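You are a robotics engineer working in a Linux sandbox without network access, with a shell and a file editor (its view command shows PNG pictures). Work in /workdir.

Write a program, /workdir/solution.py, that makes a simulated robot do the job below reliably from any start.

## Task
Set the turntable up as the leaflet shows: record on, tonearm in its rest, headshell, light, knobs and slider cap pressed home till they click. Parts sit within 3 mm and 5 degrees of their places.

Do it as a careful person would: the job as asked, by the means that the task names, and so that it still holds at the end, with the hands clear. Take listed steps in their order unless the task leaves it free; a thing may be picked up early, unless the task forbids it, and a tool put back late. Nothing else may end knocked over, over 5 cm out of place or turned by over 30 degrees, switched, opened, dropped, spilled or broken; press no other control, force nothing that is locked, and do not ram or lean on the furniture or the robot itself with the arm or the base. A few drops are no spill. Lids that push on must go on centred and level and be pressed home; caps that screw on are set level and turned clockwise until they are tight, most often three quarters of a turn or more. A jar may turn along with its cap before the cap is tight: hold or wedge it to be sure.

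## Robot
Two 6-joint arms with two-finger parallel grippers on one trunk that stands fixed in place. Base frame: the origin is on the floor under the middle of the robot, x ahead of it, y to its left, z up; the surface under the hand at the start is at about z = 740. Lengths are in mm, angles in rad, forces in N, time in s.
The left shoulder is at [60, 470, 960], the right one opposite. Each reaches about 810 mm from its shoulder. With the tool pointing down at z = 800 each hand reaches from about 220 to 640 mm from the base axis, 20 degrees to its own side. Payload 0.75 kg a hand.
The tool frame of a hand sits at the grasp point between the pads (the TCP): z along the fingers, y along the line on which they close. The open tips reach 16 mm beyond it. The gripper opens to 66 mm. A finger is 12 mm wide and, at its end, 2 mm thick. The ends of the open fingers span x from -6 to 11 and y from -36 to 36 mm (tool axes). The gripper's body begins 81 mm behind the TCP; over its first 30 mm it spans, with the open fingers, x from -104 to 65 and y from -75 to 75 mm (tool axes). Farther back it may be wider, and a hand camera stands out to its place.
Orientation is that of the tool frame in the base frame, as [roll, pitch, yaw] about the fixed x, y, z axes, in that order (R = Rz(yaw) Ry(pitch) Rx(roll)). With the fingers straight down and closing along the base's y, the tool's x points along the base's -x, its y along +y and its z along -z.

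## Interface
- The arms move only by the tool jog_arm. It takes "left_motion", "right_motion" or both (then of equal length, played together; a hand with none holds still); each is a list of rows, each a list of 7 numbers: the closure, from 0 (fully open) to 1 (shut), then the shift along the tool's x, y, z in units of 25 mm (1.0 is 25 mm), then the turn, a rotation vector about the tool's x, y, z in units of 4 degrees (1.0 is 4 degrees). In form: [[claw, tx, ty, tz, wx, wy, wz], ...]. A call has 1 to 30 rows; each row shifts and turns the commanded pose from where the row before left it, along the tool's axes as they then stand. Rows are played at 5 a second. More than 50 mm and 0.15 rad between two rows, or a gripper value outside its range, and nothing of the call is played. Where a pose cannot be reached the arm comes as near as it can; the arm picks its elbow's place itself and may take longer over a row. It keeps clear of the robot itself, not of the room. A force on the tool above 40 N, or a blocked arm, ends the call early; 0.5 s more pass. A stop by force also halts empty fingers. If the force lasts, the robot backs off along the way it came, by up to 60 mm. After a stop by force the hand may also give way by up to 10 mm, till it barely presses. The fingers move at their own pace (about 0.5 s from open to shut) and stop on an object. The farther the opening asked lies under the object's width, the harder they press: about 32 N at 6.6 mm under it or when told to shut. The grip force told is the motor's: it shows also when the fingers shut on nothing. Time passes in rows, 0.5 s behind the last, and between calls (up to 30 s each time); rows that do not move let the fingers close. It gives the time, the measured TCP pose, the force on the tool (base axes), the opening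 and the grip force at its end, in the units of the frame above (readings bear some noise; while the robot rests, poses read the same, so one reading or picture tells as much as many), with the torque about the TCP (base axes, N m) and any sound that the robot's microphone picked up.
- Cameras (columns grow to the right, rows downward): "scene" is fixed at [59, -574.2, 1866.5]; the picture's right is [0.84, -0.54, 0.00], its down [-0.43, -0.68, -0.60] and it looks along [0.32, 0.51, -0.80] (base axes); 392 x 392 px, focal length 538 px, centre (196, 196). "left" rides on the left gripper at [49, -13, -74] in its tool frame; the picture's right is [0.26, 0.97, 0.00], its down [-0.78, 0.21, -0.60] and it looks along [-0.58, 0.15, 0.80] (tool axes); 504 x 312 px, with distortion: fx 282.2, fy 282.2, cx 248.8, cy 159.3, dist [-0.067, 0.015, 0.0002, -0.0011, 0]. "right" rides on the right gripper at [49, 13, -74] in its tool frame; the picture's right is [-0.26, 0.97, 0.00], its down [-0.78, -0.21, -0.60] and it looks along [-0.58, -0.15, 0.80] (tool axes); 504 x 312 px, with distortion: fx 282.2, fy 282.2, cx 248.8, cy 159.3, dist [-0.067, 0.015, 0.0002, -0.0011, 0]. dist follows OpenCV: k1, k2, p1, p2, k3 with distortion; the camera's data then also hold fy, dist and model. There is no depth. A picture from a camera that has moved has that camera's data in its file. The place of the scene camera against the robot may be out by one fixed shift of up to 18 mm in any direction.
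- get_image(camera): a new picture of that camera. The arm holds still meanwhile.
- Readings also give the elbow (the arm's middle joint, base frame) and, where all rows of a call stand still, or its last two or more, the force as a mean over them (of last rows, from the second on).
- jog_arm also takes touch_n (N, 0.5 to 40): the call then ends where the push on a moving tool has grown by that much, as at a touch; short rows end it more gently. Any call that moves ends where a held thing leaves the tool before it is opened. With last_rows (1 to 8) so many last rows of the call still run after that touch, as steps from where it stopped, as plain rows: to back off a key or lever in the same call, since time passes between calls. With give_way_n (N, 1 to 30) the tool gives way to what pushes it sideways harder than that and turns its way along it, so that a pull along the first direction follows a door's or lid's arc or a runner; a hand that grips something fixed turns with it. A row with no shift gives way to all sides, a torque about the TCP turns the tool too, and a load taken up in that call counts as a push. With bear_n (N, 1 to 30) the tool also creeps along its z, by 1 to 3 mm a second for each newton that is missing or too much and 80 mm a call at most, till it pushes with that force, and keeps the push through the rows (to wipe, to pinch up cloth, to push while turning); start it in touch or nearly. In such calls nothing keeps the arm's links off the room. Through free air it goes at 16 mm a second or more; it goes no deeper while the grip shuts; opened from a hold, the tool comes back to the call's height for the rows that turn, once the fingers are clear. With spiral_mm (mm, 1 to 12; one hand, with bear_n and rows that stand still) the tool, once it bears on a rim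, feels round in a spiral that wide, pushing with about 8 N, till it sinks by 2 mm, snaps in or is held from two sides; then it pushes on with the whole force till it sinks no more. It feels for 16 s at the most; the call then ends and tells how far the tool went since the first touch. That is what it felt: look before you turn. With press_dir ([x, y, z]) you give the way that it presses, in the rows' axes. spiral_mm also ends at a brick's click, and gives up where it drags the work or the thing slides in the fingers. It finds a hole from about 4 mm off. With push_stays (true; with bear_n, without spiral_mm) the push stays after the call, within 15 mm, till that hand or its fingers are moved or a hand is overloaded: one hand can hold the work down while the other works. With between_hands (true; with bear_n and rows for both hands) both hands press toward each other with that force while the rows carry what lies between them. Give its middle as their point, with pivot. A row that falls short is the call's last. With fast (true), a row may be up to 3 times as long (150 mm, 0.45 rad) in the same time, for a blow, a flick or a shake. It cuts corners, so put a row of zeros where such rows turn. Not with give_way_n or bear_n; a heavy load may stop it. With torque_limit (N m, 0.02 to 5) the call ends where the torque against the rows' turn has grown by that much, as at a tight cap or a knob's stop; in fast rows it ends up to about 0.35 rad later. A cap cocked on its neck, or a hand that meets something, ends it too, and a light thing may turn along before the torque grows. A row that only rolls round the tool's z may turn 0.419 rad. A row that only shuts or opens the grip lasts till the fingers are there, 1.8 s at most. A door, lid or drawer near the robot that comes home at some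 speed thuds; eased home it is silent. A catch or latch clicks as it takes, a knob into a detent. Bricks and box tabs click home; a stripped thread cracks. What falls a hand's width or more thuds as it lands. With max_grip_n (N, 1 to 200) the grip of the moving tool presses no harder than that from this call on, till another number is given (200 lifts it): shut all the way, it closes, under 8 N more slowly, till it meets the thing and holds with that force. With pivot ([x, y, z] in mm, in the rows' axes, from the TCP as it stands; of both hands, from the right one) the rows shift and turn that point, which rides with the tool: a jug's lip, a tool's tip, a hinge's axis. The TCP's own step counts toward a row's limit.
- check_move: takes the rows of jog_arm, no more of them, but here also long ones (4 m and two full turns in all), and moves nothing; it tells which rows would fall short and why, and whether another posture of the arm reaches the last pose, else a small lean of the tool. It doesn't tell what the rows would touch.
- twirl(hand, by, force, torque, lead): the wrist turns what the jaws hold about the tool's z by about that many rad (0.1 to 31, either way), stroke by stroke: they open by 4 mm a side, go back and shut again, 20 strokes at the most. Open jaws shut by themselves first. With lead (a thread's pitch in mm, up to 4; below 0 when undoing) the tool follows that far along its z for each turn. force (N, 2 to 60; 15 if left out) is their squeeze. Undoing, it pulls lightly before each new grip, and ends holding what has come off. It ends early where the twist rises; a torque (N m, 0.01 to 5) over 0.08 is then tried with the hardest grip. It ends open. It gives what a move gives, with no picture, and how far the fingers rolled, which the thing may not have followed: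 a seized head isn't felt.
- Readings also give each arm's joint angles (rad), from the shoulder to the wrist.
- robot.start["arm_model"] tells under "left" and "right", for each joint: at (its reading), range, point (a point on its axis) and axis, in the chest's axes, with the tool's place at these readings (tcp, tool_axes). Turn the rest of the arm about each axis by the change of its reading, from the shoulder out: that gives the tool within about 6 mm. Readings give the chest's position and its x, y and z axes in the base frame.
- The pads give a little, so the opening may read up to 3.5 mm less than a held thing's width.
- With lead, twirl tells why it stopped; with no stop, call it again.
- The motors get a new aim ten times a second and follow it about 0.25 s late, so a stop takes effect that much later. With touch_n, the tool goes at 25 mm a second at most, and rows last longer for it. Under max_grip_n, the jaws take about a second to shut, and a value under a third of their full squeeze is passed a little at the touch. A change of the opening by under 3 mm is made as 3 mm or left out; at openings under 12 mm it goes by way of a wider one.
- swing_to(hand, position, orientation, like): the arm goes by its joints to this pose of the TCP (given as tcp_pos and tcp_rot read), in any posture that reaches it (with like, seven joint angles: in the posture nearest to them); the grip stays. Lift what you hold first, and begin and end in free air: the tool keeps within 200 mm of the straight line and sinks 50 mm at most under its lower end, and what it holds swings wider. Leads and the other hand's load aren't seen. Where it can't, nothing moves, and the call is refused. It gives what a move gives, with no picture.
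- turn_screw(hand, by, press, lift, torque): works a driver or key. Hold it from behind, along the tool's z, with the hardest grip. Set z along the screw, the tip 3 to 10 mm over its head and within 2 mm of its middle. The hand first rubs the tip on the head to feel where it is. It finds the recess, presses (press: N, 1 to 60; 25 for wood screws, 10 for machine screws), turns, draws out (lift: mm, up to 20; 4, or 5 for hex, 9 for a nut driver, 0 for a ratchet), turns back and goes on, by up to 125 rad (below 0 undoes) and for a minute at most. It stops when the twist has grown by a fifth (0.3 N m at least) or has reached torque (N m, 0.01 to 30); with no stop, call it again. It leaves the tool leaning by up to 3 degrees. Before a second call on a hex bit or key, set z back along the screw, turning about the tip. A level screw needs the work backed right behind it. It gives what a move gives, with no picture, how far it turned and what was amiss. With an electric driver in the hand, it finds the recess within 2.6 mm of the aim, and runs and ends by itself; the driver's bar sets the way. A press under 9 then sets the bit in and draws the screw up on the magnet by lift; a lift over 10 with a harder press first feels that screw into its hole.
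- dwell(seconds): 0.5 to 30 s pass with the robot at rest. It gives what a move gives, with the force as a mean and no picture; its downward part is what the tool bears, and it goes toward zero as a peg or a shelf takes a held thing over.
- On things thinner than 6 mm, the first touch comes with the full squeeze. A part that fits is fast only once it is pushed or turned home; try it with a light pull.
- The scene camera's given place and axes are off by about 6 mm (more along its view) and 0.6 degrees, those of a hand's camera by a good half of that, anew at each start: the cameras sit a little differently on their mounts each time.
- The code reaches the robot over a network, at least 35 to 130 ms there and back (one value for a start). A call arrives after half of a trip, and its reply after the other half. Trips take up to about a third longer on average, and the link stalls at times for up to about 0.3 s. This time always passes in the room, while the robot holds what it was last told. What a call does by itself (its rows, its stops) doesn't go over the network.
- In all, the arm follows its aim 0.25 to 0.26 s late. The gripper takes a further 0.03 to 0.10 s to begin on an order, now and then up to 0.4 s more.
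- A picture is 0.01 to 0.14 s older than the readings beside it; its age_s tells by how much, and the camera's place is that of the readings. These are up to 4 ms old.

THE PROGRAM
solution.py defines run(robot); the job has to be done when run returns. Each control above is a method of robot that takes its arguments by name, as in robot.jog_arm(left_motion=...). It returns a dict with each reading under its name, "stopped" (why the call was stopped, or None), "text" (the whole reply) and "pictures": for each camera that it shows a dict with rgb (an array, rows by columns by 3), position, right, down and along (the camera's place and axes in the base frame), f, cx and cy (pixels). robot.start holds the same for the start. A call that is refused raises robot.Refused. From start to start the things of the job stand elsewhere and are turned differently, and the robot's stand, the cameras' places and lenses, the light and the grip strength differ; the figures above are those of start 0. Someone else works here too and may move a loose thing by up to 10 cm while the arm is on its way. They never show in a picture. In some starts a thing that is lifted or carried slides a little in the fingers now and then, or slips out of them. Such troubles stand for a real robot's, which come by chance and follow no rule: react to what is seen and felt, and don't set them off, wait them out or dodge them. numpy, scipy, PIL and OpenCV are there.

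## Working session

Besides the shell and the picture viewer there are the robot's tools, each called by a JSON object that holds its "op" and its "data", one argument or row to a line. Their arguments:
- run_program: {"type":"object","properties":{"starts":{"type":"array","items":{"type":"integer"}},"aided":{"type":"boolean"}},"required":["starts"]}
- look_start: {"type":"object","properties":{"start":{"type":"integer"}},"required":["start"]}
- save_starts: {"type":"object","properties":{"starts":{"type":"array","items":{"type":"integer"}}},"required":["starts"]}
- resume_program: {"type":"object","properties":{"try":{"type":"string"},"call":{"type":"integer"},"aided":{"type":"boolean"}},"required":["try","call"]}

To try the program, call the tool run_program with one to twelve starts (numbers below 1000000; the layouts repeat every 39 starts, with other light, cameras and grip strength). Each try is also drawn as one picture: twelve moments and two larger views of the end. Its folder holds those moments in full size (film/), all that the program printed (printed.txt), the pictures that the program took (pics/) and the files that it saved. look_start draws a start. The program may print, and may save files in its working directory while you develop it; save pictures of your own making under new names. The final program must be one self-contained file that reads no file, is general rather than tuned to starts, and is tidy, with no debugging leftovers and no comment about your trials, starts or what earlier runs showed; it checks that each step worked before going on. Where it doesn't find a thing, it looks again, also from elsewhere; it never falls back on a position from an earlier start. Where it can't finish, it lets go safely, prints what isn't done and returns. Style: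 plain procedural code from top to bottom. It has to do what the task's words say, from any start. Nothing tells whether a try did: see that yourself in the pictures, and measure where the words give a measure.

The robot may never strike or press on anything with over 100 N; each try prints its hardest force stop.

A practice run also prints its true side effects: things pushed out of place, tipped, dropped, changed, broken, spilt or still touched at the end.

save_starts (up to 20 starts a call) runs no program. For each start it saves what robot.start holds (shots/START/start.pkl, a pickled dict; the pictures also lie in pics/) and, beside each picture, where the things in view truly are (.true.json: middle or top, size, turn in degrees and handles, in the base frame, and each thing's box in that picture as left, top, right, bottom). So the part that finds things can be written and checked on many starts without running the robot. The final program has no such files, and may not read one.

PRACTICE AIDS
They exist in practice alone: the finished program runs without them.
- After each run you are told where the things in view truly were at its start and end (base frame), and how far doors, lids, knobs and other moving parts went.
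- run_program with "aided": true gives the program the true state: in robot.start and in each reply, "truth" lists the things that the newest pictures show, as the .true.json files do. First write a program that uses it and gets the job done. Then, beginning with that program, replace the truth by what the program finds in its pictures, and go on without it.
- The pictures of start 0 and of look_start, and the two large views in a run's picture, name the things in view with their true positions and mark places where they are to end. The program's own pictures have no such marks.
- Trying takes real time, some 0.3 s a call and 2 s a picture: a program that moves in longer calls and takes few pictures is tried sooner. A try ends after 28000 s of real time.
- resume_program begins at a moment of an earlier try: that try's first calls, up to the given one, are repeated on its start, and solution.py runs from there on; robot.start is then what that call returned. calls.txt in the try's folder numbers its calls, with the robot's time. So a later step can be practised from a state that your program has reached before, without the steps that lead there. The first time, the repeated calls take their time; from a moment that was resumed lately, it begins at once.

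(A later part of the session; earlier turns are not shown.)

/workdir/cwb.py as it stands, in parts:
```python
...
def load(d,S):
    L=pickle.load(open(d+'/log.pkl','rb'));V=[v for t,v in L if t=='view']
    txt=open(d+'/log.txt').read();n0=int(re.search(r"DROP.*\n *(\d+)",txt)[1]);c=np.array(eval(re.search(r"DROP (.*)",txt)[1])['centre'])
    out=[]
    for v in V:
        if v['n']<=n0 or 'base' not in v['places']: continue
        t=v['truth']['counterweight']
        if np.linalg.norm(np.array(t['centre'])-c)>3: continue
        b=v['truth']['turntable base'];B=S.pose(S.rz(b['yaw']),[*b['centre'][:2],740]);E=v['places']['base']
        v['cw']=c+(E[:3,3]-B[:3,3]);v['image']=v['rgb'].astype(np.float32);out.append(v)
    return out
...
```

View /workdir/v/a.png

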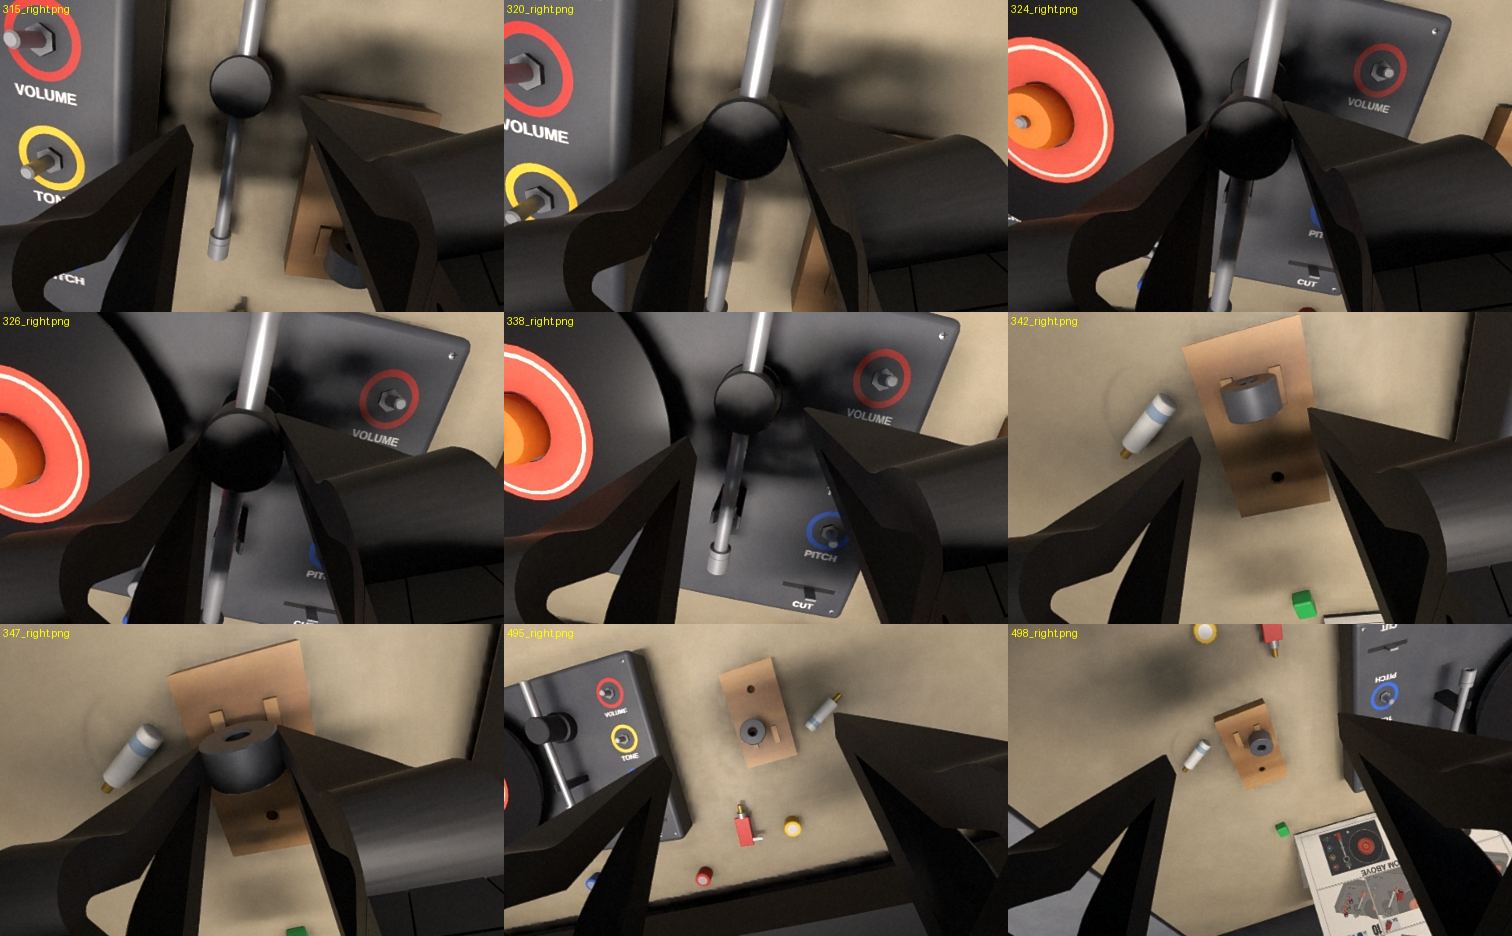

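```bash
cd /workdir; sed -n 66,74p dbg.py | cut -c1-260; grep -n "def getrun" -A8 d*.py | cut -c1-220 | head -12
```

```text
            v.pop('live',None)
    import resource;print('RSS',resource.getrusage(0).ru_maxrss//1000,'CPU %.0f'%time.process_time())
    pickle.dump((LOG,{h:dict(vars(a)) for h,a in ARMS.items()},JOB.sightings,JOB.stands),open('log.pkl','wb'))
NAMES={'hub':'spindle hub','platter':'platter','slipmat':'slipmat','adapter':'single adapter','record':'vinyl record','tonearm':'tonearm','counterweight':'counterweight','headshell':'headshell','red knob':'red knob','yellow knob':'yellow knob','blue knob':'blu
def true_pose(name,t):
    y=t['yaw'];c=np.array(t['centre']);R=rz(y)
    if name in('base','rack','tray','leaflet'): return pose(R,[c[0],c[1],TABLE])
    if name=='platter': R=rz(y+30)
    if t['tilt']>45:
d3.py:7:def getrun(run=None):
d3.py-8-    LOG,A,JOB.sightings,JOB.stands=pickle.load(open(rundir(run)+'/log.pkl','rb'))[:4]
d3.py-9-    for h,a in A.items(): ARMS[h]=SimpleNamespace(**a)
d3.py-10-    V=[v for t,v in LOG if t=='view']
d3.py-11-    for v in V: v['image']=v['rgb'].astype(np.float32)
d3.py-12-    return V,[v for t,v in LOG if t=='call']
d3.py-13-def crop_at(v,X,half,out=300,im=None,k=1):
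d3.py-14-    u=project(v,apply(inv(v['T']),X));im=v['rgb'][:,:,::-1].copy() if im is None else im
d3.py-15-    M=np.array([[1,0,-((u[0]+.5)*k-half*k)],[0,1,-((u[1]+.5)*k-half*k)]])*out/(2*half*k)
```

```bash
cd /workdir; sed -i "s|L=pickle.load(open(d+'/log.pkl','rb'));|L,A=pickle.load(open(d+'/log.pkl','rb'))[:2];S.ARMS.update({h:S.SimpleNamespace(**a) for h,a in A.items()});|" cwb.py; python cwb.py
```

```text
Traceback (most recent call last):
  File "/workdir/cwb.py", line 17, in <module>
    V=load('runs/056_start%d'%s,S);row=[]
  File "/workdir/cwb.py", line 4, in load
    txt=open(d+'/log.txt').read();n0=int(re.search(r"DROP.*\n *(\d+)",txt)[1]);c=np.array(eval(re.search(r"DROP (.*)",txt)[1])['centre'])
                                                                                          ~~~~^^^^^^^^^^^^^^^^^^^^^^^^^^^^^^^^
  File "<string>", line 1, in <module>
NameError: name 'array' is not defined. Did you forget to import 'array'?
```

View /workdir/v/a.png

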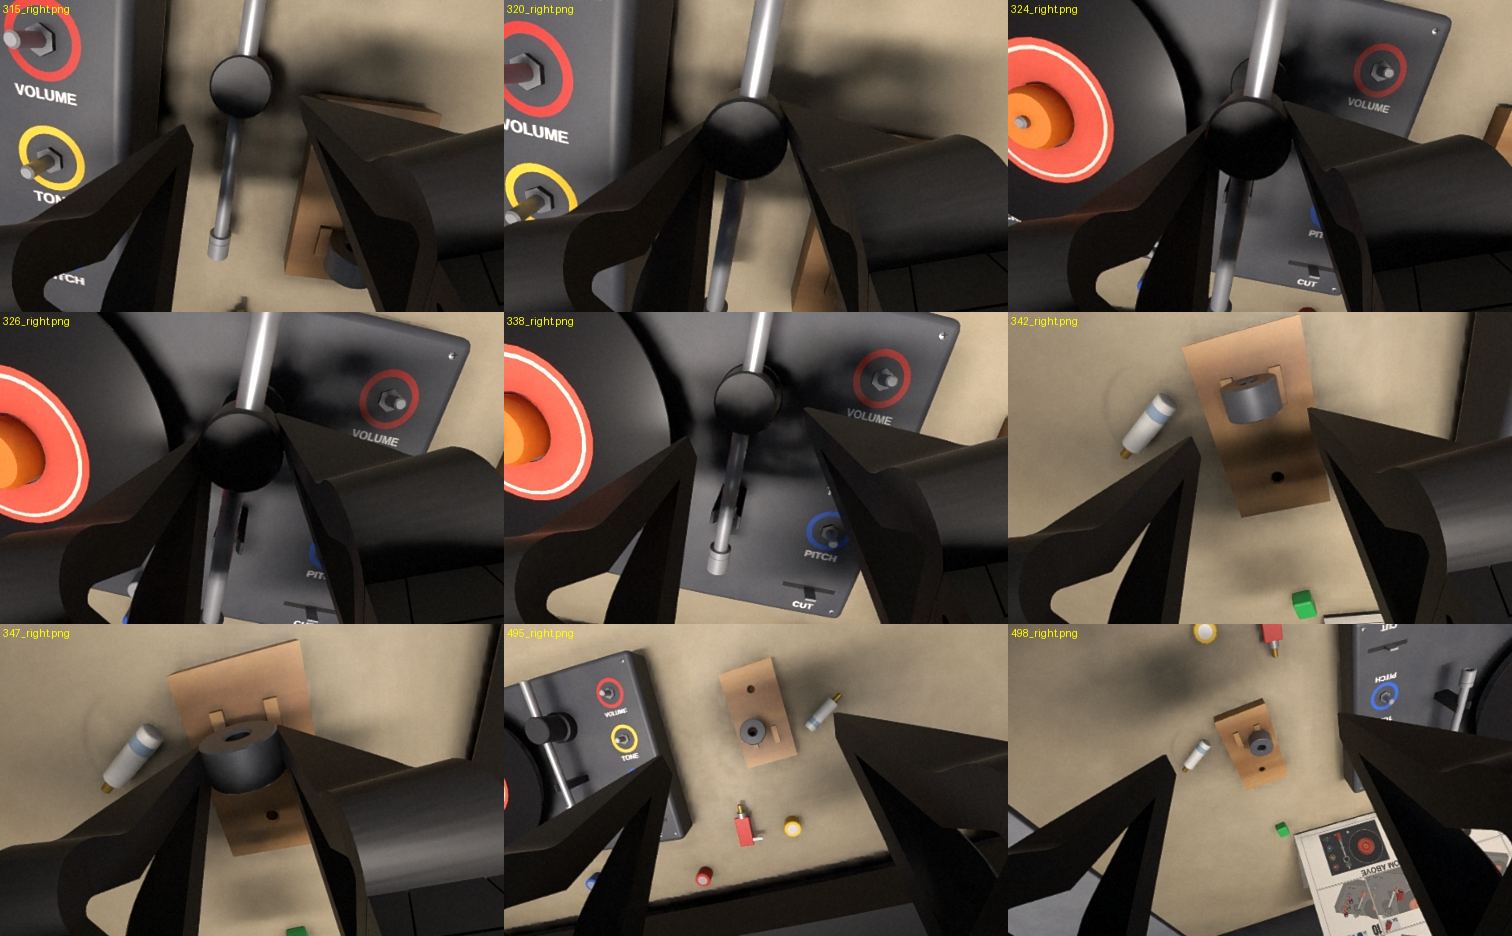

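```bash
cd /workdir; sed -i "s|eval(re.search(r\"DROP (.\*)\",txt)\[1\])\['centre'\]|eval(re.search(r\"DROP.*?centre': (\\\\[.*?\\\\])\",txt)[1])|" cwb.py; sed -n 4p cwb.py; python cwb.py && echo ok
```

```text
    txt=open(d+'/log.txt').read();n0=int(re.search(r"DROP.*\n *(\d+)",txt)[1]);c=np.array(eval(re.search(r"DROP.*?centre': (\[.*?\])",txt)[1]))
ok
```

View /workdir/v/a.png

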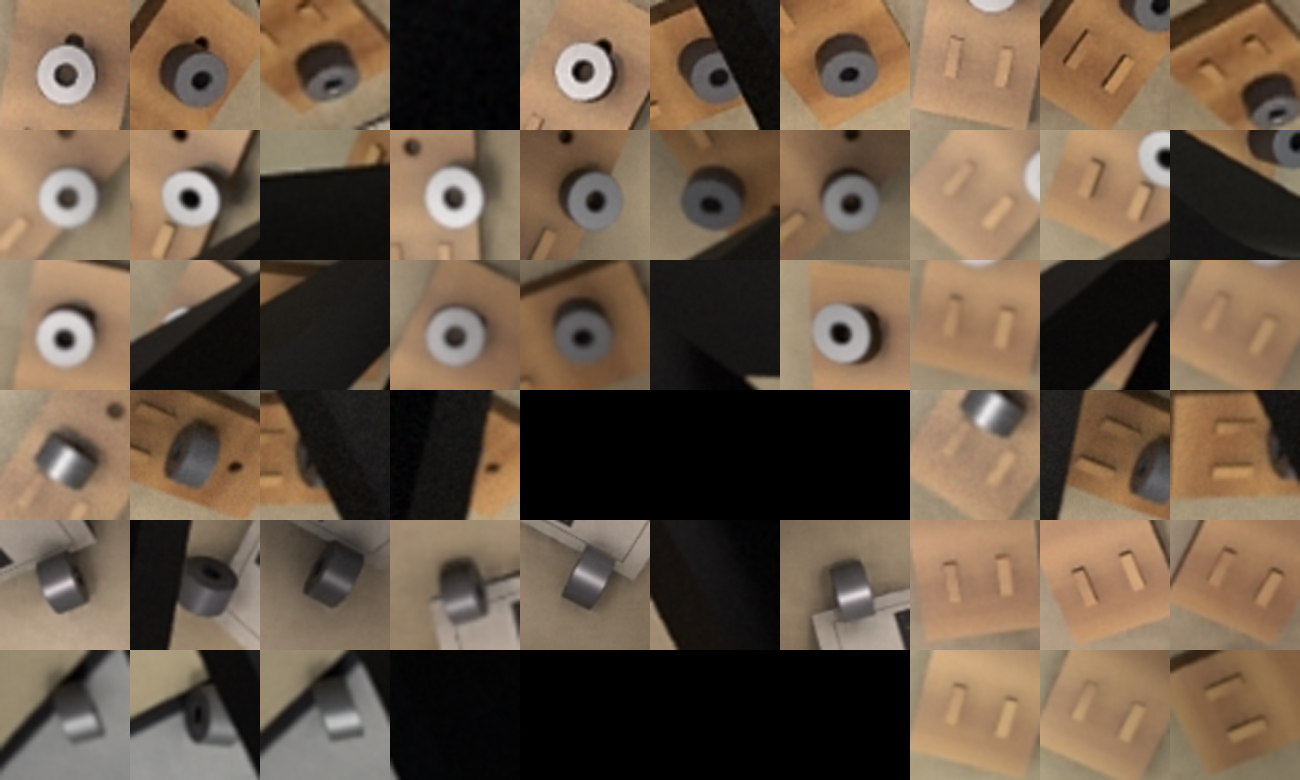

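```bash
cd /workdir && cmp solution.py final_054.py && echo same && ls && ls src && wc -l solution.py src/*
```

```text
same
aided.py
an1.py
an10.py
an11.py
an12.py
an13.py
an14.py
an15.py
an16.py
an17.py
an2.py
an20.py
an21.py
an3.py
an4.py
an5.py
an6.py
an7.py
an8.py
an9.py
arm0.py
ba.py
basem.py
bm.py
bm0.txt
bm1.txt
build.py
cal8.pkl
cal9.pkl
cal9_13.pkl
cal9_19.pkl
cal9_23.pkl
cl.py
cwb.py
d2.py
d3.py
d4.py
dbg.py
dev.py
drop.py
e1.py
e2.py
e3.py
e4.py
e5.py
e50.txt
e51.txt
e53.txt
e6.py
e7.py
ed.py
explib.py
f1.py
f2.py
f3.py
fin.sh
final_050.py
final_053.py
final_054.py
fing.py
fm.py
fw.py
g1.py
g2.py
g3.py
g4.py
g8.pkl
g8_3.pkl
g8_4.pkl
g8_5.pkl
g8_6.pkl
head.py
kin.py
lastpics.py
lg.sh
m0.py
m1.py
m2.py
m3.py
m4.py
m5.py
m6.py
meas.py
mem.py
mk.sh
new.py
o1.txt
o2.txt
p0.py
p0s.py
p1.py
p2.py
p3.py
p4.py
pics
poses8.pkl
preset.py
q1.py
q2.py
q3.py
q4.py
q5.py
q6.py
q7.py
rec.py
resume.txt
runs
s1.py
s10.py
s11.py
s9.py
sheet.py
shots
show.py
sm.sh
solution.py
somepics.py
src
src_bak39
src_bak41
src_bak42
src_bak44
src_bak45
src_bak49
src_bak54
start0
summ.py
sv.py
sv2.py
t1.py
t2.py
t3.py
t4.py
tmp_a.py
tmp_b.py
truthmap.py
v
xl.py
00_head.py
10_geom.py
20_shapes.py
25_base.py
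27_parts.py
30_fit.py
40_kin.py
50_move.py
55_travel.py
60_sight.py
65_find.py
67_survey.py
70_plan.py
80_handle.py
90_job.py
  2385 solution.py
   103 src/00_head.py
    83 src/10_geom.py
   126 src/20_shapes.py
    75 src/25_base.py
   123 src/27_parts.py
   169 src/30_fit.py
   129 src/40_kin.py
   170 src/50_move.py
   179 src/55_travel.py
   142 src/60_sight.py
   158 src/65_find.py
    90 src/67_survey.py
   237 src/70_plan.py
   444 src/80_handle.py
   194 src/90_job.py
  4807 total
```

```bash
cd /workdir && cat src/00_head.py src/10_geom.py src/20_shapes.py src/25_base.py src/27_parts.py
```

```text
"""Sets the turntable up as its leaflet shows, with two arms and their hand cameras."""
from collections import Counter
from contextlib import suppress
from itertools import islice, product
from types import SimpleNamespace

import cv2
import numpy as np
from scipy.spatial import ConvexHull
from scipy.spatial.transform import Rotation

EYE = np.eye(3)
UP = EYE[2]
TABLE = 740.0

# The arms: waist, shoulder, elbow, forearm, wrist and roll.
SHOULDERS = {"left": np.array([60.0, 470, 960]), "right": np.array([60.0, -470, 960])}
JOINT_SIGNS = {"left": np.array([-1, 1, 1, -1, 1, -1]), "right": np.ones(6)}
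JOINT_AXES = np.array([2, 1, 1, 2, 1, 2])
LINKS = [(offset, ((axis + 1) % 3, (axis + 2) % 3)) for axis, offset in
         zip(JOINT_AXES, [(0, 0, 0), (0, 0, 0), (59.55, 0, 300), (0, 0, 300), (0, 0, 0), (0, 0, 0)])]
HAND_LENGTH = 199.8
FULL_OPENING = 66.0
EMPTY_WIDTH = 0.25
PAD_GIVE = 1.5
TIP = np.array([2.9, 0, 16])
STANDOFF = 42.0
SIGHT_SLANT = -28
VIEW_AIM = np.array([0, -0.18, 0.984])
FOREARM_RADIUS = 42.0
TRUNK_FRONT, STAND_FRONT, STAND_TOP = 90.0, 182.0, 840.0
OTHER = {"left": "right", "right": "left"}
ELBOW_CROOK, LEAST_BEND = np.arctan2(59.55, 300), 0.15
MASSES = [(1, 0.8, (10, 0, 210)), (2, 0.32, (0, 0, 110)), (3, 0.41, (0, 0, -45)), (4, 0.115, (0, 0, 42)),
          (5, 0.85, (-17, 0, 112))]
COMPLIANCE = np.array([12.5, 4.4, 4.3, 18, 14, 18]) / 1e6
SAG = np.array([0, 2.6, 2.2, 9, 7, 0]) / 1000
FRICTION = np.array([4, 12.5, 7.5, 2.5, 2.5, 4]) / 1000
ROW_UNITS = np.repeat([25, np.radians(4)], 3)

# How far off the mount, the six links and the camera may be: three shifts and three turns each.
ERROR_SPREADS = np.repeat([[3, 0.005]] + 6 * [[0.7, 0.002]] + [[3, 0.004]], 3, axis=1)
ERROR_SPREADS[range(1, 7), 3 + JOINT_AXES] = [0.02, 0.01, 0.01, 0.045, 0.045, 0.045]

# For each colour, how redness, yellowness and brightness drop at its outer edge, and how much any edge counts.
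COLOURS = ["any", "dark", "light", "steel", "red", "yellow", "blue", "green", "gold", "orange", "teal", "wood"]
TINTS = np.array([[0, 0, 0, 1], [0, 0, -0.6, 0.2], [0, 0, 0.6, 0.2], [-0.3, -1, 0, 0.55], [1, 0, 0, 0.1],
                  [0, 1, 0, 0.1], [-0.3, -1, 0, 0.1], [-1, 0, 0, 0.1], [0.3, 1, 0, 0.15], [1, 0.4, 0, 0.1],
                  [-1, -0.5, 0, 0.1], [1, 0.6, 0, 0.3]], np.float32)
EDGE_NOISE = 1.5
LEAST_SUPPORT = {"rack": 0.48, "light": 0.58, "leaflet": 0.86}

# The ranges of hue, saturation and brightness of the things' colours, with the table at TABLE_TINT.
TABLE_TINT = np.array([1, 0.913, 0.733])
TABLE_PAINT = ((33, 0.17, 0.45), (50, 0.38, 2))
PAINTS = [("red", (-20, 0.35, 0.25), (14, 1, 9)), ("red", (-25, 0.14, 0.25), (20, 1, 9)),
          ("blue", (205, 0.3, 0.25), (245, 1, 9)), ("blue", (200, 0.1, 0.25), (265, 1, 9)),
          ("orange", (14, 0.5, 0.3), (27, 1, 9)), ("wood", (25, 0.38, 0.3), (35, 0.75, 9)),
          ("yellow", (35, 0.42, 0.3), (62, 1, 9)), ("green", (95, 0.3, 0.25), (157, 1, 9)),
          ("teal", (150, 0.3, 0.08), (200, 1, 9)), ("grey", (-30, 0, 0.2), (330, 0.15, 9)),
          ("white", (-30, 0, 0.9), (330, 0.13, 9)), ("white", (-30, 0, 0.5), (330, 0.16, 9))]

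# The turntable's base, in its own frame: x toward the controls, y toward the back.
DECK = 45.5
POST, PIVOT, REST, SOCKET, TAB = (-64, 12), (58, 50), (58, -12), (4, -84), (126, -80)
KNOB_SPOTS = {"red": (126, 72), "yellow": (126, 22), "blue": (126, -28)}
BARE_POSTS = {"light": (SOCKET, 17.9), "tonearm": (PIVOT, 34),
              **{colour + " knob": (spot, 5.9) for colour, spot in KNOB_SPOTS.items()}}
BRACE_SPOTS = np.array([(20, 92, DECK), (100, 97, DECK), (95, -98, DECK), (25, -55, DECK), (-20, -92, DECK),
                        (-54, 12, DECK + 39)])
DISCS = ("slipmat", "record")
PERCHES = {"base", "tray", "rack", *DISCS}
ALL_TILTS, UPRIGHT_TILTS = np.arange(-180, 180, 7.5), np.arange(-67.5, 68, 7.5)
STANCE_KEYS = ("cost", "tool", "pose", "hold", "back", "away", "askew", "opening")
LEG_COST = 5.0
AWKWARD_COST = 30.0
STAGING_AIMS = [(300, 0), (330, 130), (330, -130), (360, 260), (360, -260), (450, 240), (450, -240)]

# Spots on the table to look at, ways to look at them (distance and sight line),
# and views of the base (spot, distance, and side, tilt and spin of the tool).
SURVEY = [(x, side * y) for side in (1, -1)
          for x, y in ((470, 40), (300, 100), (300, 330), (470, 460), (640, 350), (470, 240), (640, 120))]
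OUTLOOKS = [(340, (0, 0, -1)), (350, (0.6, 0, -1)), (400, (-0.3, 0, -1)), (270, (0.3, 0, -1))]
TOUR = [((90, 0), 330, 0, 10, 0), ((60, 0), 310, 50, 15, 0), ((60, 0), 310, -50, 15, 0), ((70, 20), 300, 0, 20, 90),
        ((70, -20), 300, 0, 30, 180), ((40, 0), 290, 45, 30, 180), ((40, 0), 290, -45, 30, -90)]

JOB = SimpleNamespace()
ARMS = {}
PLACES = {}
SHAPES = {}
STOWAGE = []
PARTS = {}
THINGS = []


class Setback(Exception):
    """A step that didn't work and may be tried again."""


class Missing(Setback):
    """The named thing isn't where it was noted."""


# ---------------------------------------------------------------- poses

def rot(vector):
    return cv2.Rodrigues(np.asarray(vector, float))[0]


def rx(degrees):
    return rot([np.radians(degrees), 0, 0])


def ry(degrees):
    return rot([0, np.radians(degrees), 0])


def rz(degrees):
    return rot([0, 0, np.radians(degrees)])


def pose(R=EYE, t=(0, 0, 0)):
    T = np.eye(4)
    T[:3, :3], T[:3, 3] = R, t
    return T


def shift(*t):
    return pose(EYE, np.ravel(t))


def inv(T):
    return pose(T[:3, :3].T, -T[:3, :3].T @ T[:3, 3])


def apply(T, X):
    return np.asarray(X, float) @ T[:3, :3].T + T[:3, 3]


def step_pose(v):
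    """The pose of a small step: three shifts and a rotation vector."""
    return pose(rot(v[3:6]), v[:3])


def step_of(T):
    return np.r_[T[:3, 3], Rotation.from_matrix(T[:3, :3]).as_rotvec()]


def moved(T, t):
    """T shifted by t in the outer frame."""
    return shift(t) @ T


def between(A, B, share):
    """The pose that lies a share of the way from A to B."""
    return pose(rot(share * step_of(B @ inv(A))[3:]) @ A[:3, :3], A[:3, 3] + share * (B - A)[:3, 3])


def squared_up(R):
    u, _, v = np.linalg.svd(R)
    return u @ v


def unit(v):
    v = np.asarray(v, float)
    return v / (np.linalg.norm(v, axis=-1, keepdims=True) + 1e-12)


def norm(v):
    return np.linalg.norm(v, axis=-1)


def angle_between(A, B):
    return np.degrees(norm(step_of(inv(A) @ B)[3:]))


def heading(v):
    return np.degrees(np.arctan2(v[1], v[0]))


def carry_matrix(T):
    """Turns a small step in T's own frame into the same step in the outer frame."""
    R, t = T[:3, :3], T[:3, 3]
    return np.block([[R, np.cross(t, R.T).T], [np.zeros((3, 3)), R]])


# ---------------------------------------------------------------- shapes
# A shape is a list of convex solids and printed lines. Each is cut into short edges that carry
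# the normals of the faces beside them, a point on their inner side and the colour found there.

def cut_edges(a, b, na, nb, inner, colour, weight, printed):
    count = np.ceil(norm(b - a) / np.clip(norm(b - a) / 40, 1.5, 6)).astype(int)
    i = np.repeat(np.arange(len(a)), count)
    along = ((np.arange(len(i)) - np.repeat(np.cumsum(count) - count, count) + 0.5) / count[i])[:, None]
    return dict(mid=a[i] + along * (b - a)[i], run=((b - a) / count[:, None])[i], na=na[i], nb=nb[i],
                inner=np.broadcast_to(inner, a.shape)[i], colour=np.full(len(i), COLOURS.index(colour)),
                weight=np.full(len(i), float(weight)), printed=np.full(len(i), printed))


def solid(points, colour, weight=1.0, T=np.eye(4), rounded=False):
    """The hull of points given in frame T. Its bounds are a box there, or a cylinder about z if rounded."""
    low, high = np.min(points, 0), np.max(points, 0)
    bounds = inv(T @ shift((low + high) / 2)), (high - low) / 2, rounded * (high - low)[:2].min() / 2
    points = apply(T, points)
    hull = ConvexHull(points)
    face, corner = np.nonzero(hull.neighbors > np.arange(len(hull.simplices))[:, None])
    na, nb = hull.equations[face, :3], hull.equations[hull.neighbors[face, corner], :3]
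    bent = (na * nb).sum(1) < 0.99999
    a, b = (points[hull.simplices[face, (corner + k) % 3]][bent] for k in (1, 2))
    middle = points.mean(0)
    return dict(edges=cut_edges(a, b, na[bent], nb[bent], middle, colour, weight, False), points=points,
                planes=np.unique(hull.equations.round(5), axis=0), middle=middle,
                radius=norm(points - middle).max(), bounds=bounds, colour=colour)


def circle_points(r, z):
    a = np.linspace(0, 2 * np.pi, int(np.clip(4 * r, 24, 120)), endpoint=False)
    return np.c_[r * np.cos(a), r * np.sin(a), np.full(len(a), float(z))]


def turned(profile, colour, T=np.eye(4), weight=1.0):
    """A solid of revolution about z, from (radius, height) pairs."""
    widest = max(r for r, _ in profile)
    ring = circle_points(widest, 0) / widest
    return solid(np.vstack([ring * r + [0, 0, z] for r, z in profile]), colour, weight, T, rounded=True)


def rod(r, z0, z1, colour, T=np.eye(4), ends=(0, 0), weight=1.0):
    """A cylinder about z, with chamfers of the given sizes at its two ends."""
    profile = {(r - ends[0], z0), (r, z0 + ends[0]), (r, z1 - ends[1]), (r - ends[1], z1)}
    return turned(sorted(profile), colour, T, weight)


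def block(low, high, colour, fillet=0.0, weight=1.0, T=np.eye(4)):
    low, high = np.array(low, float), np.array(high, float)
    signs = np.array(list(product((-1, 1), repeat=3)))
    ball = unit([v for v in product(range(3), repeat=3) if max(v) == 2]) if fillet else np.zeros((1, 3))
    points = (low + high) / 2 + signs[:, None] * ((high - low) / 2 - fillet + fillet * ball)
    return solid(points.reshape(-1, 3), colour, weight, T)


def printed_lines(a, b, inner, facing, colour, weight=1.0):
    a, b = np.array(a, float), np.array(b, float)
    facing = np.broadcast_to(np.array(facing, float), a.shape)
    return dict(edges=cut_edges(a, b, facing, facing, inner, colour, weight, True))


def printed_circle(r, z, colour, T=np.eye(4), hole=False, facing=1, weight=1.0):
    """A circle on a face across z; the colour lies inside it, or outside if it is a hole."""
    ring = circle_points(r, z)
    inner = apply(T, ring * [1.5, 1.5, 1] if hole else ring * [0.5, 0.5, 1])
    return printed_lines(apply(T, ring), apply(T, np.roll(ring, 1, 0)), inner, facing * T[:3, 2], colour, weight)


def printed_box(half_x, half_y, z, colour, T=np.eye(4), facing=1, weight=1.0):
    corners = apply(T, [(half_x, half_y, z), (-half_x, half_y, z), (-half_x, -half_y, z), (half_x, -half_y, z)])
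    return printed_lines(corners, np.roll(corners, 1, 0), corners.mean(0), facing * T[:3, 2], colour, weight)


def shape(pieces, paint=None, painted=None, order=1, rests=(EYE,), falls=()):
    """A shape whose first solids have the paint. It looks the same after 1 / order of a turn about z.
    It is laid out or set down in one of its rests. The falls are further poses in which it may meet the table."""
    edges = {key: np.concatenate([p["edges"][key] for p in pieces]) for key in pieces[0]["edges"]}
    edges["piece"] = np.concatenate([np.full(len(p["edges"]["mid"]), i) for i, p in enumerate(pieces)])
    solids = [p for p in pieces if "planes" in p]
    points = np.vstack([s["points"] for s in solids])
    middle = (points.min(0) + points.max(0)) / 2
    rests, falls = ([pose(R, [0, 0, -(points @ R[2]).min()]) for R in turns] for turns in (rests, falls))
    return dict(edges=edges, solids=solids, points=points, middle=middle, radius=norm(points - middle).max(),
                order=order, paint=paint, painted=np.vstack([s["points"] for s in solids[:painted]]),
                rests=rests, falls=falls)


def end_for_end(form):
    """The half turn about a shape's middle that swaps its top and its foot."""
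    return shift(form["middle"]) @ pose(rx(180)) @ shift(-form["middle"])


def only_edges(piece, wanted):
    """The piece, of which only the edges at the wanted places are looked for."""
    piece["edges"]["weight"] *= wanted(*piece["edges"]["mid"].T)
    return piece


def distance_to(s, X):
    """The signed distance of points from the bounds of a solid."""
    T, half, corner = s["bounds"]
    d = np.abs(apply(T, X)) - half
    flat = d[:, :2] + corner
    across = norm(np.maximum(flat, 0)) + np.minimum(flat.max(1), 0) - corner
    return np.hypot(np.maximum(across, 0), np.maximum(d[:, 2], 0)) + np.minimum(np.maximum(across, d[:, 2]), 0)


def hidden(X, eye, solids, margin):
    """Which points are cut off from the eye by the solids, grown by the margin."""
    out = np.zeros(len(X), bool)
    ray = X - eye
    square = (ray * ray).sum(1)
    for s in solids:
        to = s["middle"] - eye
        near = norm(np.clip(ray @ to / square, 0, 1)[:, None] * ray - to) < s["radius"] + 2 * max(margin, 0)
        near = np.flatnonzero(near & ~out)
        if len(near):
            slope = ray[near] @ s["planes"][:, :3].T
            height = s["planes"][:, :3] @ eye + s["planes"][:, 3] - margin
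            t = -height / np.where(np.abs(slope) < 1e-9, 1e-9, slope)
            enter = np.where(slope <= -1e-9, t, 0).max(1)
            leave = np.where(slope > -1e-9, t, 1).min(1)
            out[near] = np.maximum(enter, 0) < np.minimum(leave, 1)
    return out


# ---------------------------------------------------------------- the hand and the turntable's base

def finger_shape(width):
    """The two fingers in the tool's frame. Only the edges that stand against the background are looked for."""
    pieces = []
    for side in (-1, 1):
        def across(points):
            return (np.array(points) + [0, width / 2, 0]) * [1, side, 1]

        def on_outline(x, y, z):
            return (z > 15.9) | (z > -30) & ((x > 0) == (side * y - width / 2 > 0.85 + 0.27 * (16 - z)))

        corners = [*product((-2.1, 7.9), (0, 1.7), [16]), *product((-24, 20), (6.1, 28.7), [-45])]
        pieces.append(only_edges(solid(across(corners), "dark"), on_outline))
        ring = circle_points(10, 0)[:, [0, 2, 1]]
        boss = [ring + (x, y, z) for x, z in ((17, -50), (19, -66)) for y in (8.5, 28)]
        pieces.append(solid(across(np.vstack(boss + [[(-24, 6, -45), (-24, 29, -45)]])), "dark", 0))
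    return shape(pieces)


def hand_shape():
    """The gripper's body, its camera and the wrist, in the tool's frame."""
    boxes = [((-32, -81, -118), (32, 81, -62)), ((-116, -35, -141), (-16, 35, -83)), ((20, -35, -112), (71, 35, -68))]
    return shape([block(low, high, "dark") for low, high in boxes] + [rod(38, -260, -92, "dark")])


def hand_spheres(hand, width):
    """Spheres (x, y, z, radius) that cover the hand, with a margin that grows away from the fingertips."""
    spheres = []
    for z, side in product((16, 12, 8, 3, -3, -10, -18, -27, -36, -45), (-1, 1)):
        back = (16 - z) / 61
        for x, y in product((-2.1 - 20 * back, 2.9 - 5 * back, 7.9 + 10 * back), (8 * back, 1.7 + 25 * back)):
            spheres.append((x, side * (width / 2 + y), z, 0.3 + 4 * back))
    spheres += [(x, side * (width / 2 + 17), z, 17) for x, z, side in product((-12, 14), (-56, -74), (-1, 1))]
    spheres += [(x, y, -97, 21) for x, y in product((-8, 8), range(-60, 61, 20))]
    spheres += [(x, y, -112, 29) for x, y in product((-45, -66, -87), (-6, 6))]
    spheres += [(*ARMS[hand].camera[:2, 3], -90, 22), (28, 0, -102, 22)]
    spheres += [(0, 0, z, 38) for z in (-130, -165, -200)]
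    return np.array(spheres, float)


def base_shape():
    body = block((-160, -110, 0), (160, 110, DECK), "dark", fillet=6.3, weight=0.5)
    pieces = [only_edges(body, lambda x, y, z: z > 12)]
    for colour, spot in KNOB_SPOTS.items():
        T = shift(*spot, DECK)
        pieces += [printed_circle(15.5, 0, colour, T), printed_circle(11.9, 0, colour, T, hole=True),
                   rod(2.95, 2, 14.5, "any", T, (0, 0.6), 0.5)]
    T = shift(*PIVOT, DECK)
    pieces += [rod(17, 0, 11.8, "dark", T, (0, 0.7), 0.5), rod(3.95, 11.8, 26.7, "any", T, (0, 0.8), 0.5)]
    T = shift(*SOCKET, DECK)
    pieces += [rod(8.95, 0, 12.2, "any", T, (0, 0.5)), printed_circle(3.3, 12.2, "light", T, hole=True, weight=0.5)]
    T = shift(*POST, DECK)
    pieces += [printed_circle(12, 1.9, "light", T), rod(4.9, 1.9, 17.8, "gold", T, (0, 0.8))]
    T = shift(*REST, DECK)
    pieces += [block((-7.8, -3.9, 0), (7.8, 3.9, 26.6), "dark", weight=0.5, T=T)]
    pieces += [block((x, -3.9, 26.6), (x + 3.2, 3.9, 33.6), "dark", weight=0.5, T=T) for x in (-7.8, 4.6)]
    T = shift(*TAB, DECK)
    pieces += [block((-3.9, -0.95, 0), (3.9, 0.95, 11.7), "any", weight=0.5, T=T),
               printed_box(20, 2, 0, "dark", T, weight=0.5)]
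    return shape(pieces)


def bystander_shapes():
    """The things that stay where they are."""
    rack = [block((-70, -55, 0), (70, 55, 8), "wood")]
    rack += [block((-70, y - 3, 8), (70, y + 3, 40), "wood") for y in (-35, -23, 23, 35)]
    tray = [block((-30, -55, 0), (30, 55, 16), "wood"), printed_circle(3.5, 16, "dark", shift(0, 30, 0))]
    tray += [block((x, -37, 16), (x + 5.7, -15, 19.5), "any", weight=0.5) for x in (-15.7, 10)]
    leaflet = [block((-210, 0, 0), (210, 3, 302), "light", T=shift(0, -98, 3) @ pose(rx(-29))),
               block((-190, 20, 0), (190, 96, 190), "any", weight=0)]
    unseen = [block((150, -600, 0), (900, 600, 190), "any"), block((590, -400, 0), (900, 400, 270), "any")]
    return {"unseen": shape(unseen), "rack": shape(rack), "tray": shape(tray, "wood", 1), "leaflet": shape(leaflet)}


# ---------------------------------------------------------------- the parts
# Each part's frame has z up as the part is to sit; the counterweight's z is its bore.

def grips(point, closing, approach, width, reach, tilts=ALL_TILTS, sides=(1, -1), cost=0.0):
    """Ways to hold a part at a point: the fingertips reach so far beyond it, tilted about the closing line."""
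    found = []
    for tilt, side in product(tilts, sides):
        y, z = side * unit(closing), rot(unit(closing) * np.radians(tilt)) @ approach
        R = np.c_[np.cross(y, z), y, z]
        found.append((pose(R, point - R @ (TIP - [0, 0, reach])), width, cost))
    return found


def add_part(name, form, holds, seat, engaged, way=-UP, flips=False, clicks=False, hover=12, nose=(0, 0, 0), host=None):
    """Notes a part, which is pushed the given way for the last so many mm onto its seat, on the base or a host."""
    turns = [pose(rz(360 * k / form["order"])) for k in range(form["order"])]
    turns += [T @ end_for_end(form) for T in turns if flips]
    tools, widths, costs = map(np.array, zip(*holds))
    SHAPES[name] = form
    PARTS[name] = SimpleNamespace(
        holds=tools, widths=widths, costs=costs, turns=np.array(turns), round=form["order"] > 6, seat=seat,
        engaged=engaged, way=np.array(way, float), clicks=clicks, hover=hover, nose=nose, host=host)


def platter_shape():
    pieces = [dict(edges=only_edges(rod(75, 0, 14.7, "any"), lambda x, y, z: z < 14)["edges"])]
    for inner, outer, count in ((62, 75, 24), (19.4, 27.7, 12)):
        pieces += [printed_circle(outer, 15, "any"), printed_circle(inner, 15, "any", hole=True)]
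        half = inner * np.tan(np.pi / count)
        pieces += [block((inner, -half, 0), (outer - 0.6, half, 15), "any", weight=0, T=pose(rz(360 * k / count)))
                   for k in range(count)]
    pieces += [only_edges(block((27, -5.4, 0), (62.5, 5.4, 14.8), "any", weight=2, T=pose(rz(angle))),
                          lambda x, y, z: np.abs(np.hypot(x, y) - 45) < 16) for angle in (0, 120, 240)]
    return shape(pieces, "grey", order=3)


def add_disc(name, paint, solids, circles, grip_at, height, engaged, host):
    """Notes a disc with printed circles (radius, colour, whether that lies outside). It stands in the rack."""
    lines = [printed_circle(r, z, ink, hole=hole, facing=z - 1) for r, ink, hole in circles for z in (0, 2)]
    form = shape(solids + lines, paint, 1, 36, rests=(rx(90), EYE))
    form["rests"][0][2, 3] += 8
    STOWAGE.extend((name, "rack", shift(0, y, 0) @ form["rests"][0]) for y in (-28, 30))
    add_part(name, form, grips((grip_at, 0, 1), UP, -EYE[0], 2, 7, [0], [1]), shift(*POST, DECK + height), engaged,
             flips=True, host=host)


def describe_stack():
    """The parts that go on the spindle."""
    Y = EYE[1]
    hub = [rod(26, 0, 4.4, "gold"), rod(17.9, 4.4, 19, "any", ends=(0, 0.6)), rod(3.5, 19, 41.5, "any", ends=(0, 0.6)),
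           printed_circle(17.3, 19, "any"), printed_circle(4.3, 0, "dark", facing=-1)]
    add_part("hub", shape(hub, "yellow", 2, 36, falls=[ry(114), ry(12)]),
             grips((0, 0, 15.5), Y, -UP, 36, 5, sides=[1]), shift(*POST, DECK + 2), 16)
    holds = grips((0, 0, 9), Y, -UP, 55.4, 6, np.arange(-15, 53, 7.5))
    holds += grips((0, 0, 11), Y, -UP, 55.4, 5, np.arange(30, 53, 7.5), cost=1.5)
    add_part("platter", platter_shape(), holds, shift(*POST, DECK + 6), 15, flips=True, hover=35, host="hub")
    stripes = [(50, "light", True), (54.8, "light", False), (70.3, "light", True), (75, "light", False)]
    add_disc("slipmat", "teal", [rod(83.7, 0, 2, "teal")], [(3.6, "teal", True), *stripes], 76, 21, 13, "hub")
    adapter = [turned([(18.4, 0), (18.7, 0.3), (18.7, 11), (15.8, 16)], "orange"), printed_circle(15.8, 16, "any"),
               printed_circle(3.6, 16, "any", hole=True), printed_circle(3.6, 0, "any", hole=True, facing=-1)]
    add_part("adapter", shape(adapter, "orange", order=36, falls=[ry(90), ry(180)]),
             grips((0, 0, 8), Y, -UP, 37.4, 4, sides=[1]), shift(*POST, DECK + 23), 21, host="hub")
    add_disc("record", "red", [rod(44, 0, 2, "red", weight=0), rod(87.4, 0, 2, "dark")],
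             [(19.3, "red", True), (44, "red", False)], 79.5, 23, 11, "adapter")


def describe_tonearm():
    """The tonearm and the parts that go on its two ends."""
    X, Y, lengthwise = EYE[0], EYE[1], pose(rx(-90))
    tube, seat = shift(0, 0, 19) @ lengthwise, shift(*PIVOT, DECK + 11.8)
    arm = [rod(14, 0, 27.1, "any", ends=(0.7, 0.9)), rod(4, -84.2, -13.4, "any", tube),
           rod(6.25, -100, -84.2, "any", tube, (0.3, 0.3)), rod(4.5, 13.4, 49, "any", tube, (0, 0.5)),
           printed_circle(3.15, -100, "dark", tube, facing=-1, weight=2)]
    holds = [hold for turn in (0, -25, 25)
             for hold in grips((0, 0, 16), rz(turn) @ X, -UP, 28, 8, UPRIGHT_TILTS, cost=abs(turn) / 40)]
    add_part("tonearm", shape(arm, "grey"), holds, seat, 15)
    weight = [rod(14, -8, 8, "any", ends=(0.6, 0.6))]
    weight += [printed_circle(4.5, 8 * side, "dark", facing=side) for side in (1, -1)]
    add_part("counterweight", shape(weight, "odd", order=36, falls=[ry(90)]),
             grips((0, 0, 0), Y, X, 28, 5, np.arange(-90, 91, 7.5), [1]), seat @ shift(0, 28, 0) @ tube, 29,
             way=-Y, flips=True, hover=7, host="tonearm")
    STOWAGE.append(("counterweight", "tray", shift(0, -25.5, 30) @ lengthwise))
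    shell = [block((-9, -46.2, 2), (9, -6.2, 4.3), "red"), block((-7.8, -41.7, -12.5), (7.8, -11.2, 2), "red"),
             rod(5.55, -6.2, 0, "any", lengthwise), rod(3, 0, 9.9, "gold", lengthwise, (0, 0.5)),
             block((9, -40, 3.8), (21.5, -36.7, 4.8), "any")]
    holds = grips((0, -21, -1), X, -UP, 18, 6, UPRIGHT_TILTS)
    holds += grips((0, -18.1, 1.5), Y, -UP, 56, 4, ALL_TILTS[::2], cost=8)
    holds += grips((0, -26.5, -10), Y, UP, 30.5, 2, UPRIGHT_TILTS[1::2], cost=8)
    add_part("headshell", shape(shell, "red", 2, falls=[ry(180), ry(-85), ry(50)]), holds, seat @ shift(0, -100, 19),
             10, way=Y, clicks=True, hover=8, nose=(0, 10, 0), host="tonearm")


def describe_controls():
    """The knobs, the slider cap and the light."""
    X, Y = EYE[0], EYE[1]
    for colour, spot in KNOB_SPOTS.items():
        knob = [rod(10.55, 0, 18.8, colour, ends=(0, 0.7)), printed_circle(6.6, 19, colour, hole=True),
                printed_circle(3.2, 0, "dark", facing=-1)]
        holds = grips((0, 0, 11.5), Y, -UP, 21, 6, sides=[1])
        holds += grips((0, 0, 14), Y, -UP, 21, 4, UPRIGHT_TILTS, [1], 1.5)
        add_part(colour + " knob", shape(knob, colour, order=36, falls=[ry(90), ry(180)]), holds,
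                 shift(*spot, DECK + 2.5), 12, clicks=True)
    cap = [block((-7.2, -11.1, 0), (7.2, 11.1, 17), "green", 2.2), printed_box(1.1, 9.1, 17, "light"),
           printed_box(4.6, 1.25, 0, "dark", facing=-1)]
    holds = grips((0, 0, 9.5), Y, -UP, 22, 3, sides=[1]) + grips((0, 0, 10), X, -UP, 14.4, 4, sides=[1])
    add_part("cap", shape(cap, "green", order=2, rests=(ry(90), EYE), falls=[rx(90), ry(180)]),
             holds + grips((0, 0, 8.5), UP, X, 17, 3), shift(*TAB, DECK + 2.5), 9.5, clicks=True)
    band = only_edges(rod(6.9, 27.2, 34.3, "blue"), lambda x, y, z: np.abs(z - 30.7) > 3)
    light = [rod(6.85, 0, 40, "any", ends=(0.5, 0.7)), rod(3, -10.8, 0, "gold", ends=(0.5, 0)),
             dict(edges=band["edges"])]
    holds = grips((0, 0, 22), Y, -UP, 13.7, 2.5, sides=[1]) + grips((0, 0, 14.6), UP, X, 51, 2.5, [0], cost=1.5)
    add_part("light", shape(light, "white", 1, 36, rests=[ry(90)], falls=[ry(180)]), holds,
             shift(*SOCKET, DECK + 12.2), 11, clicks=True, nose=(0, 0, -11))


def describe_parts():
    """The parts in the leaflet's order, and all the things to look for."""
    describe_stack()
    describe_tonearm()
    describe_controls()
    THINGS[:] = [*DISCS, "rack", "tray", "leaflet", *(name for name in PARTS if name not in DISCS)]
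```

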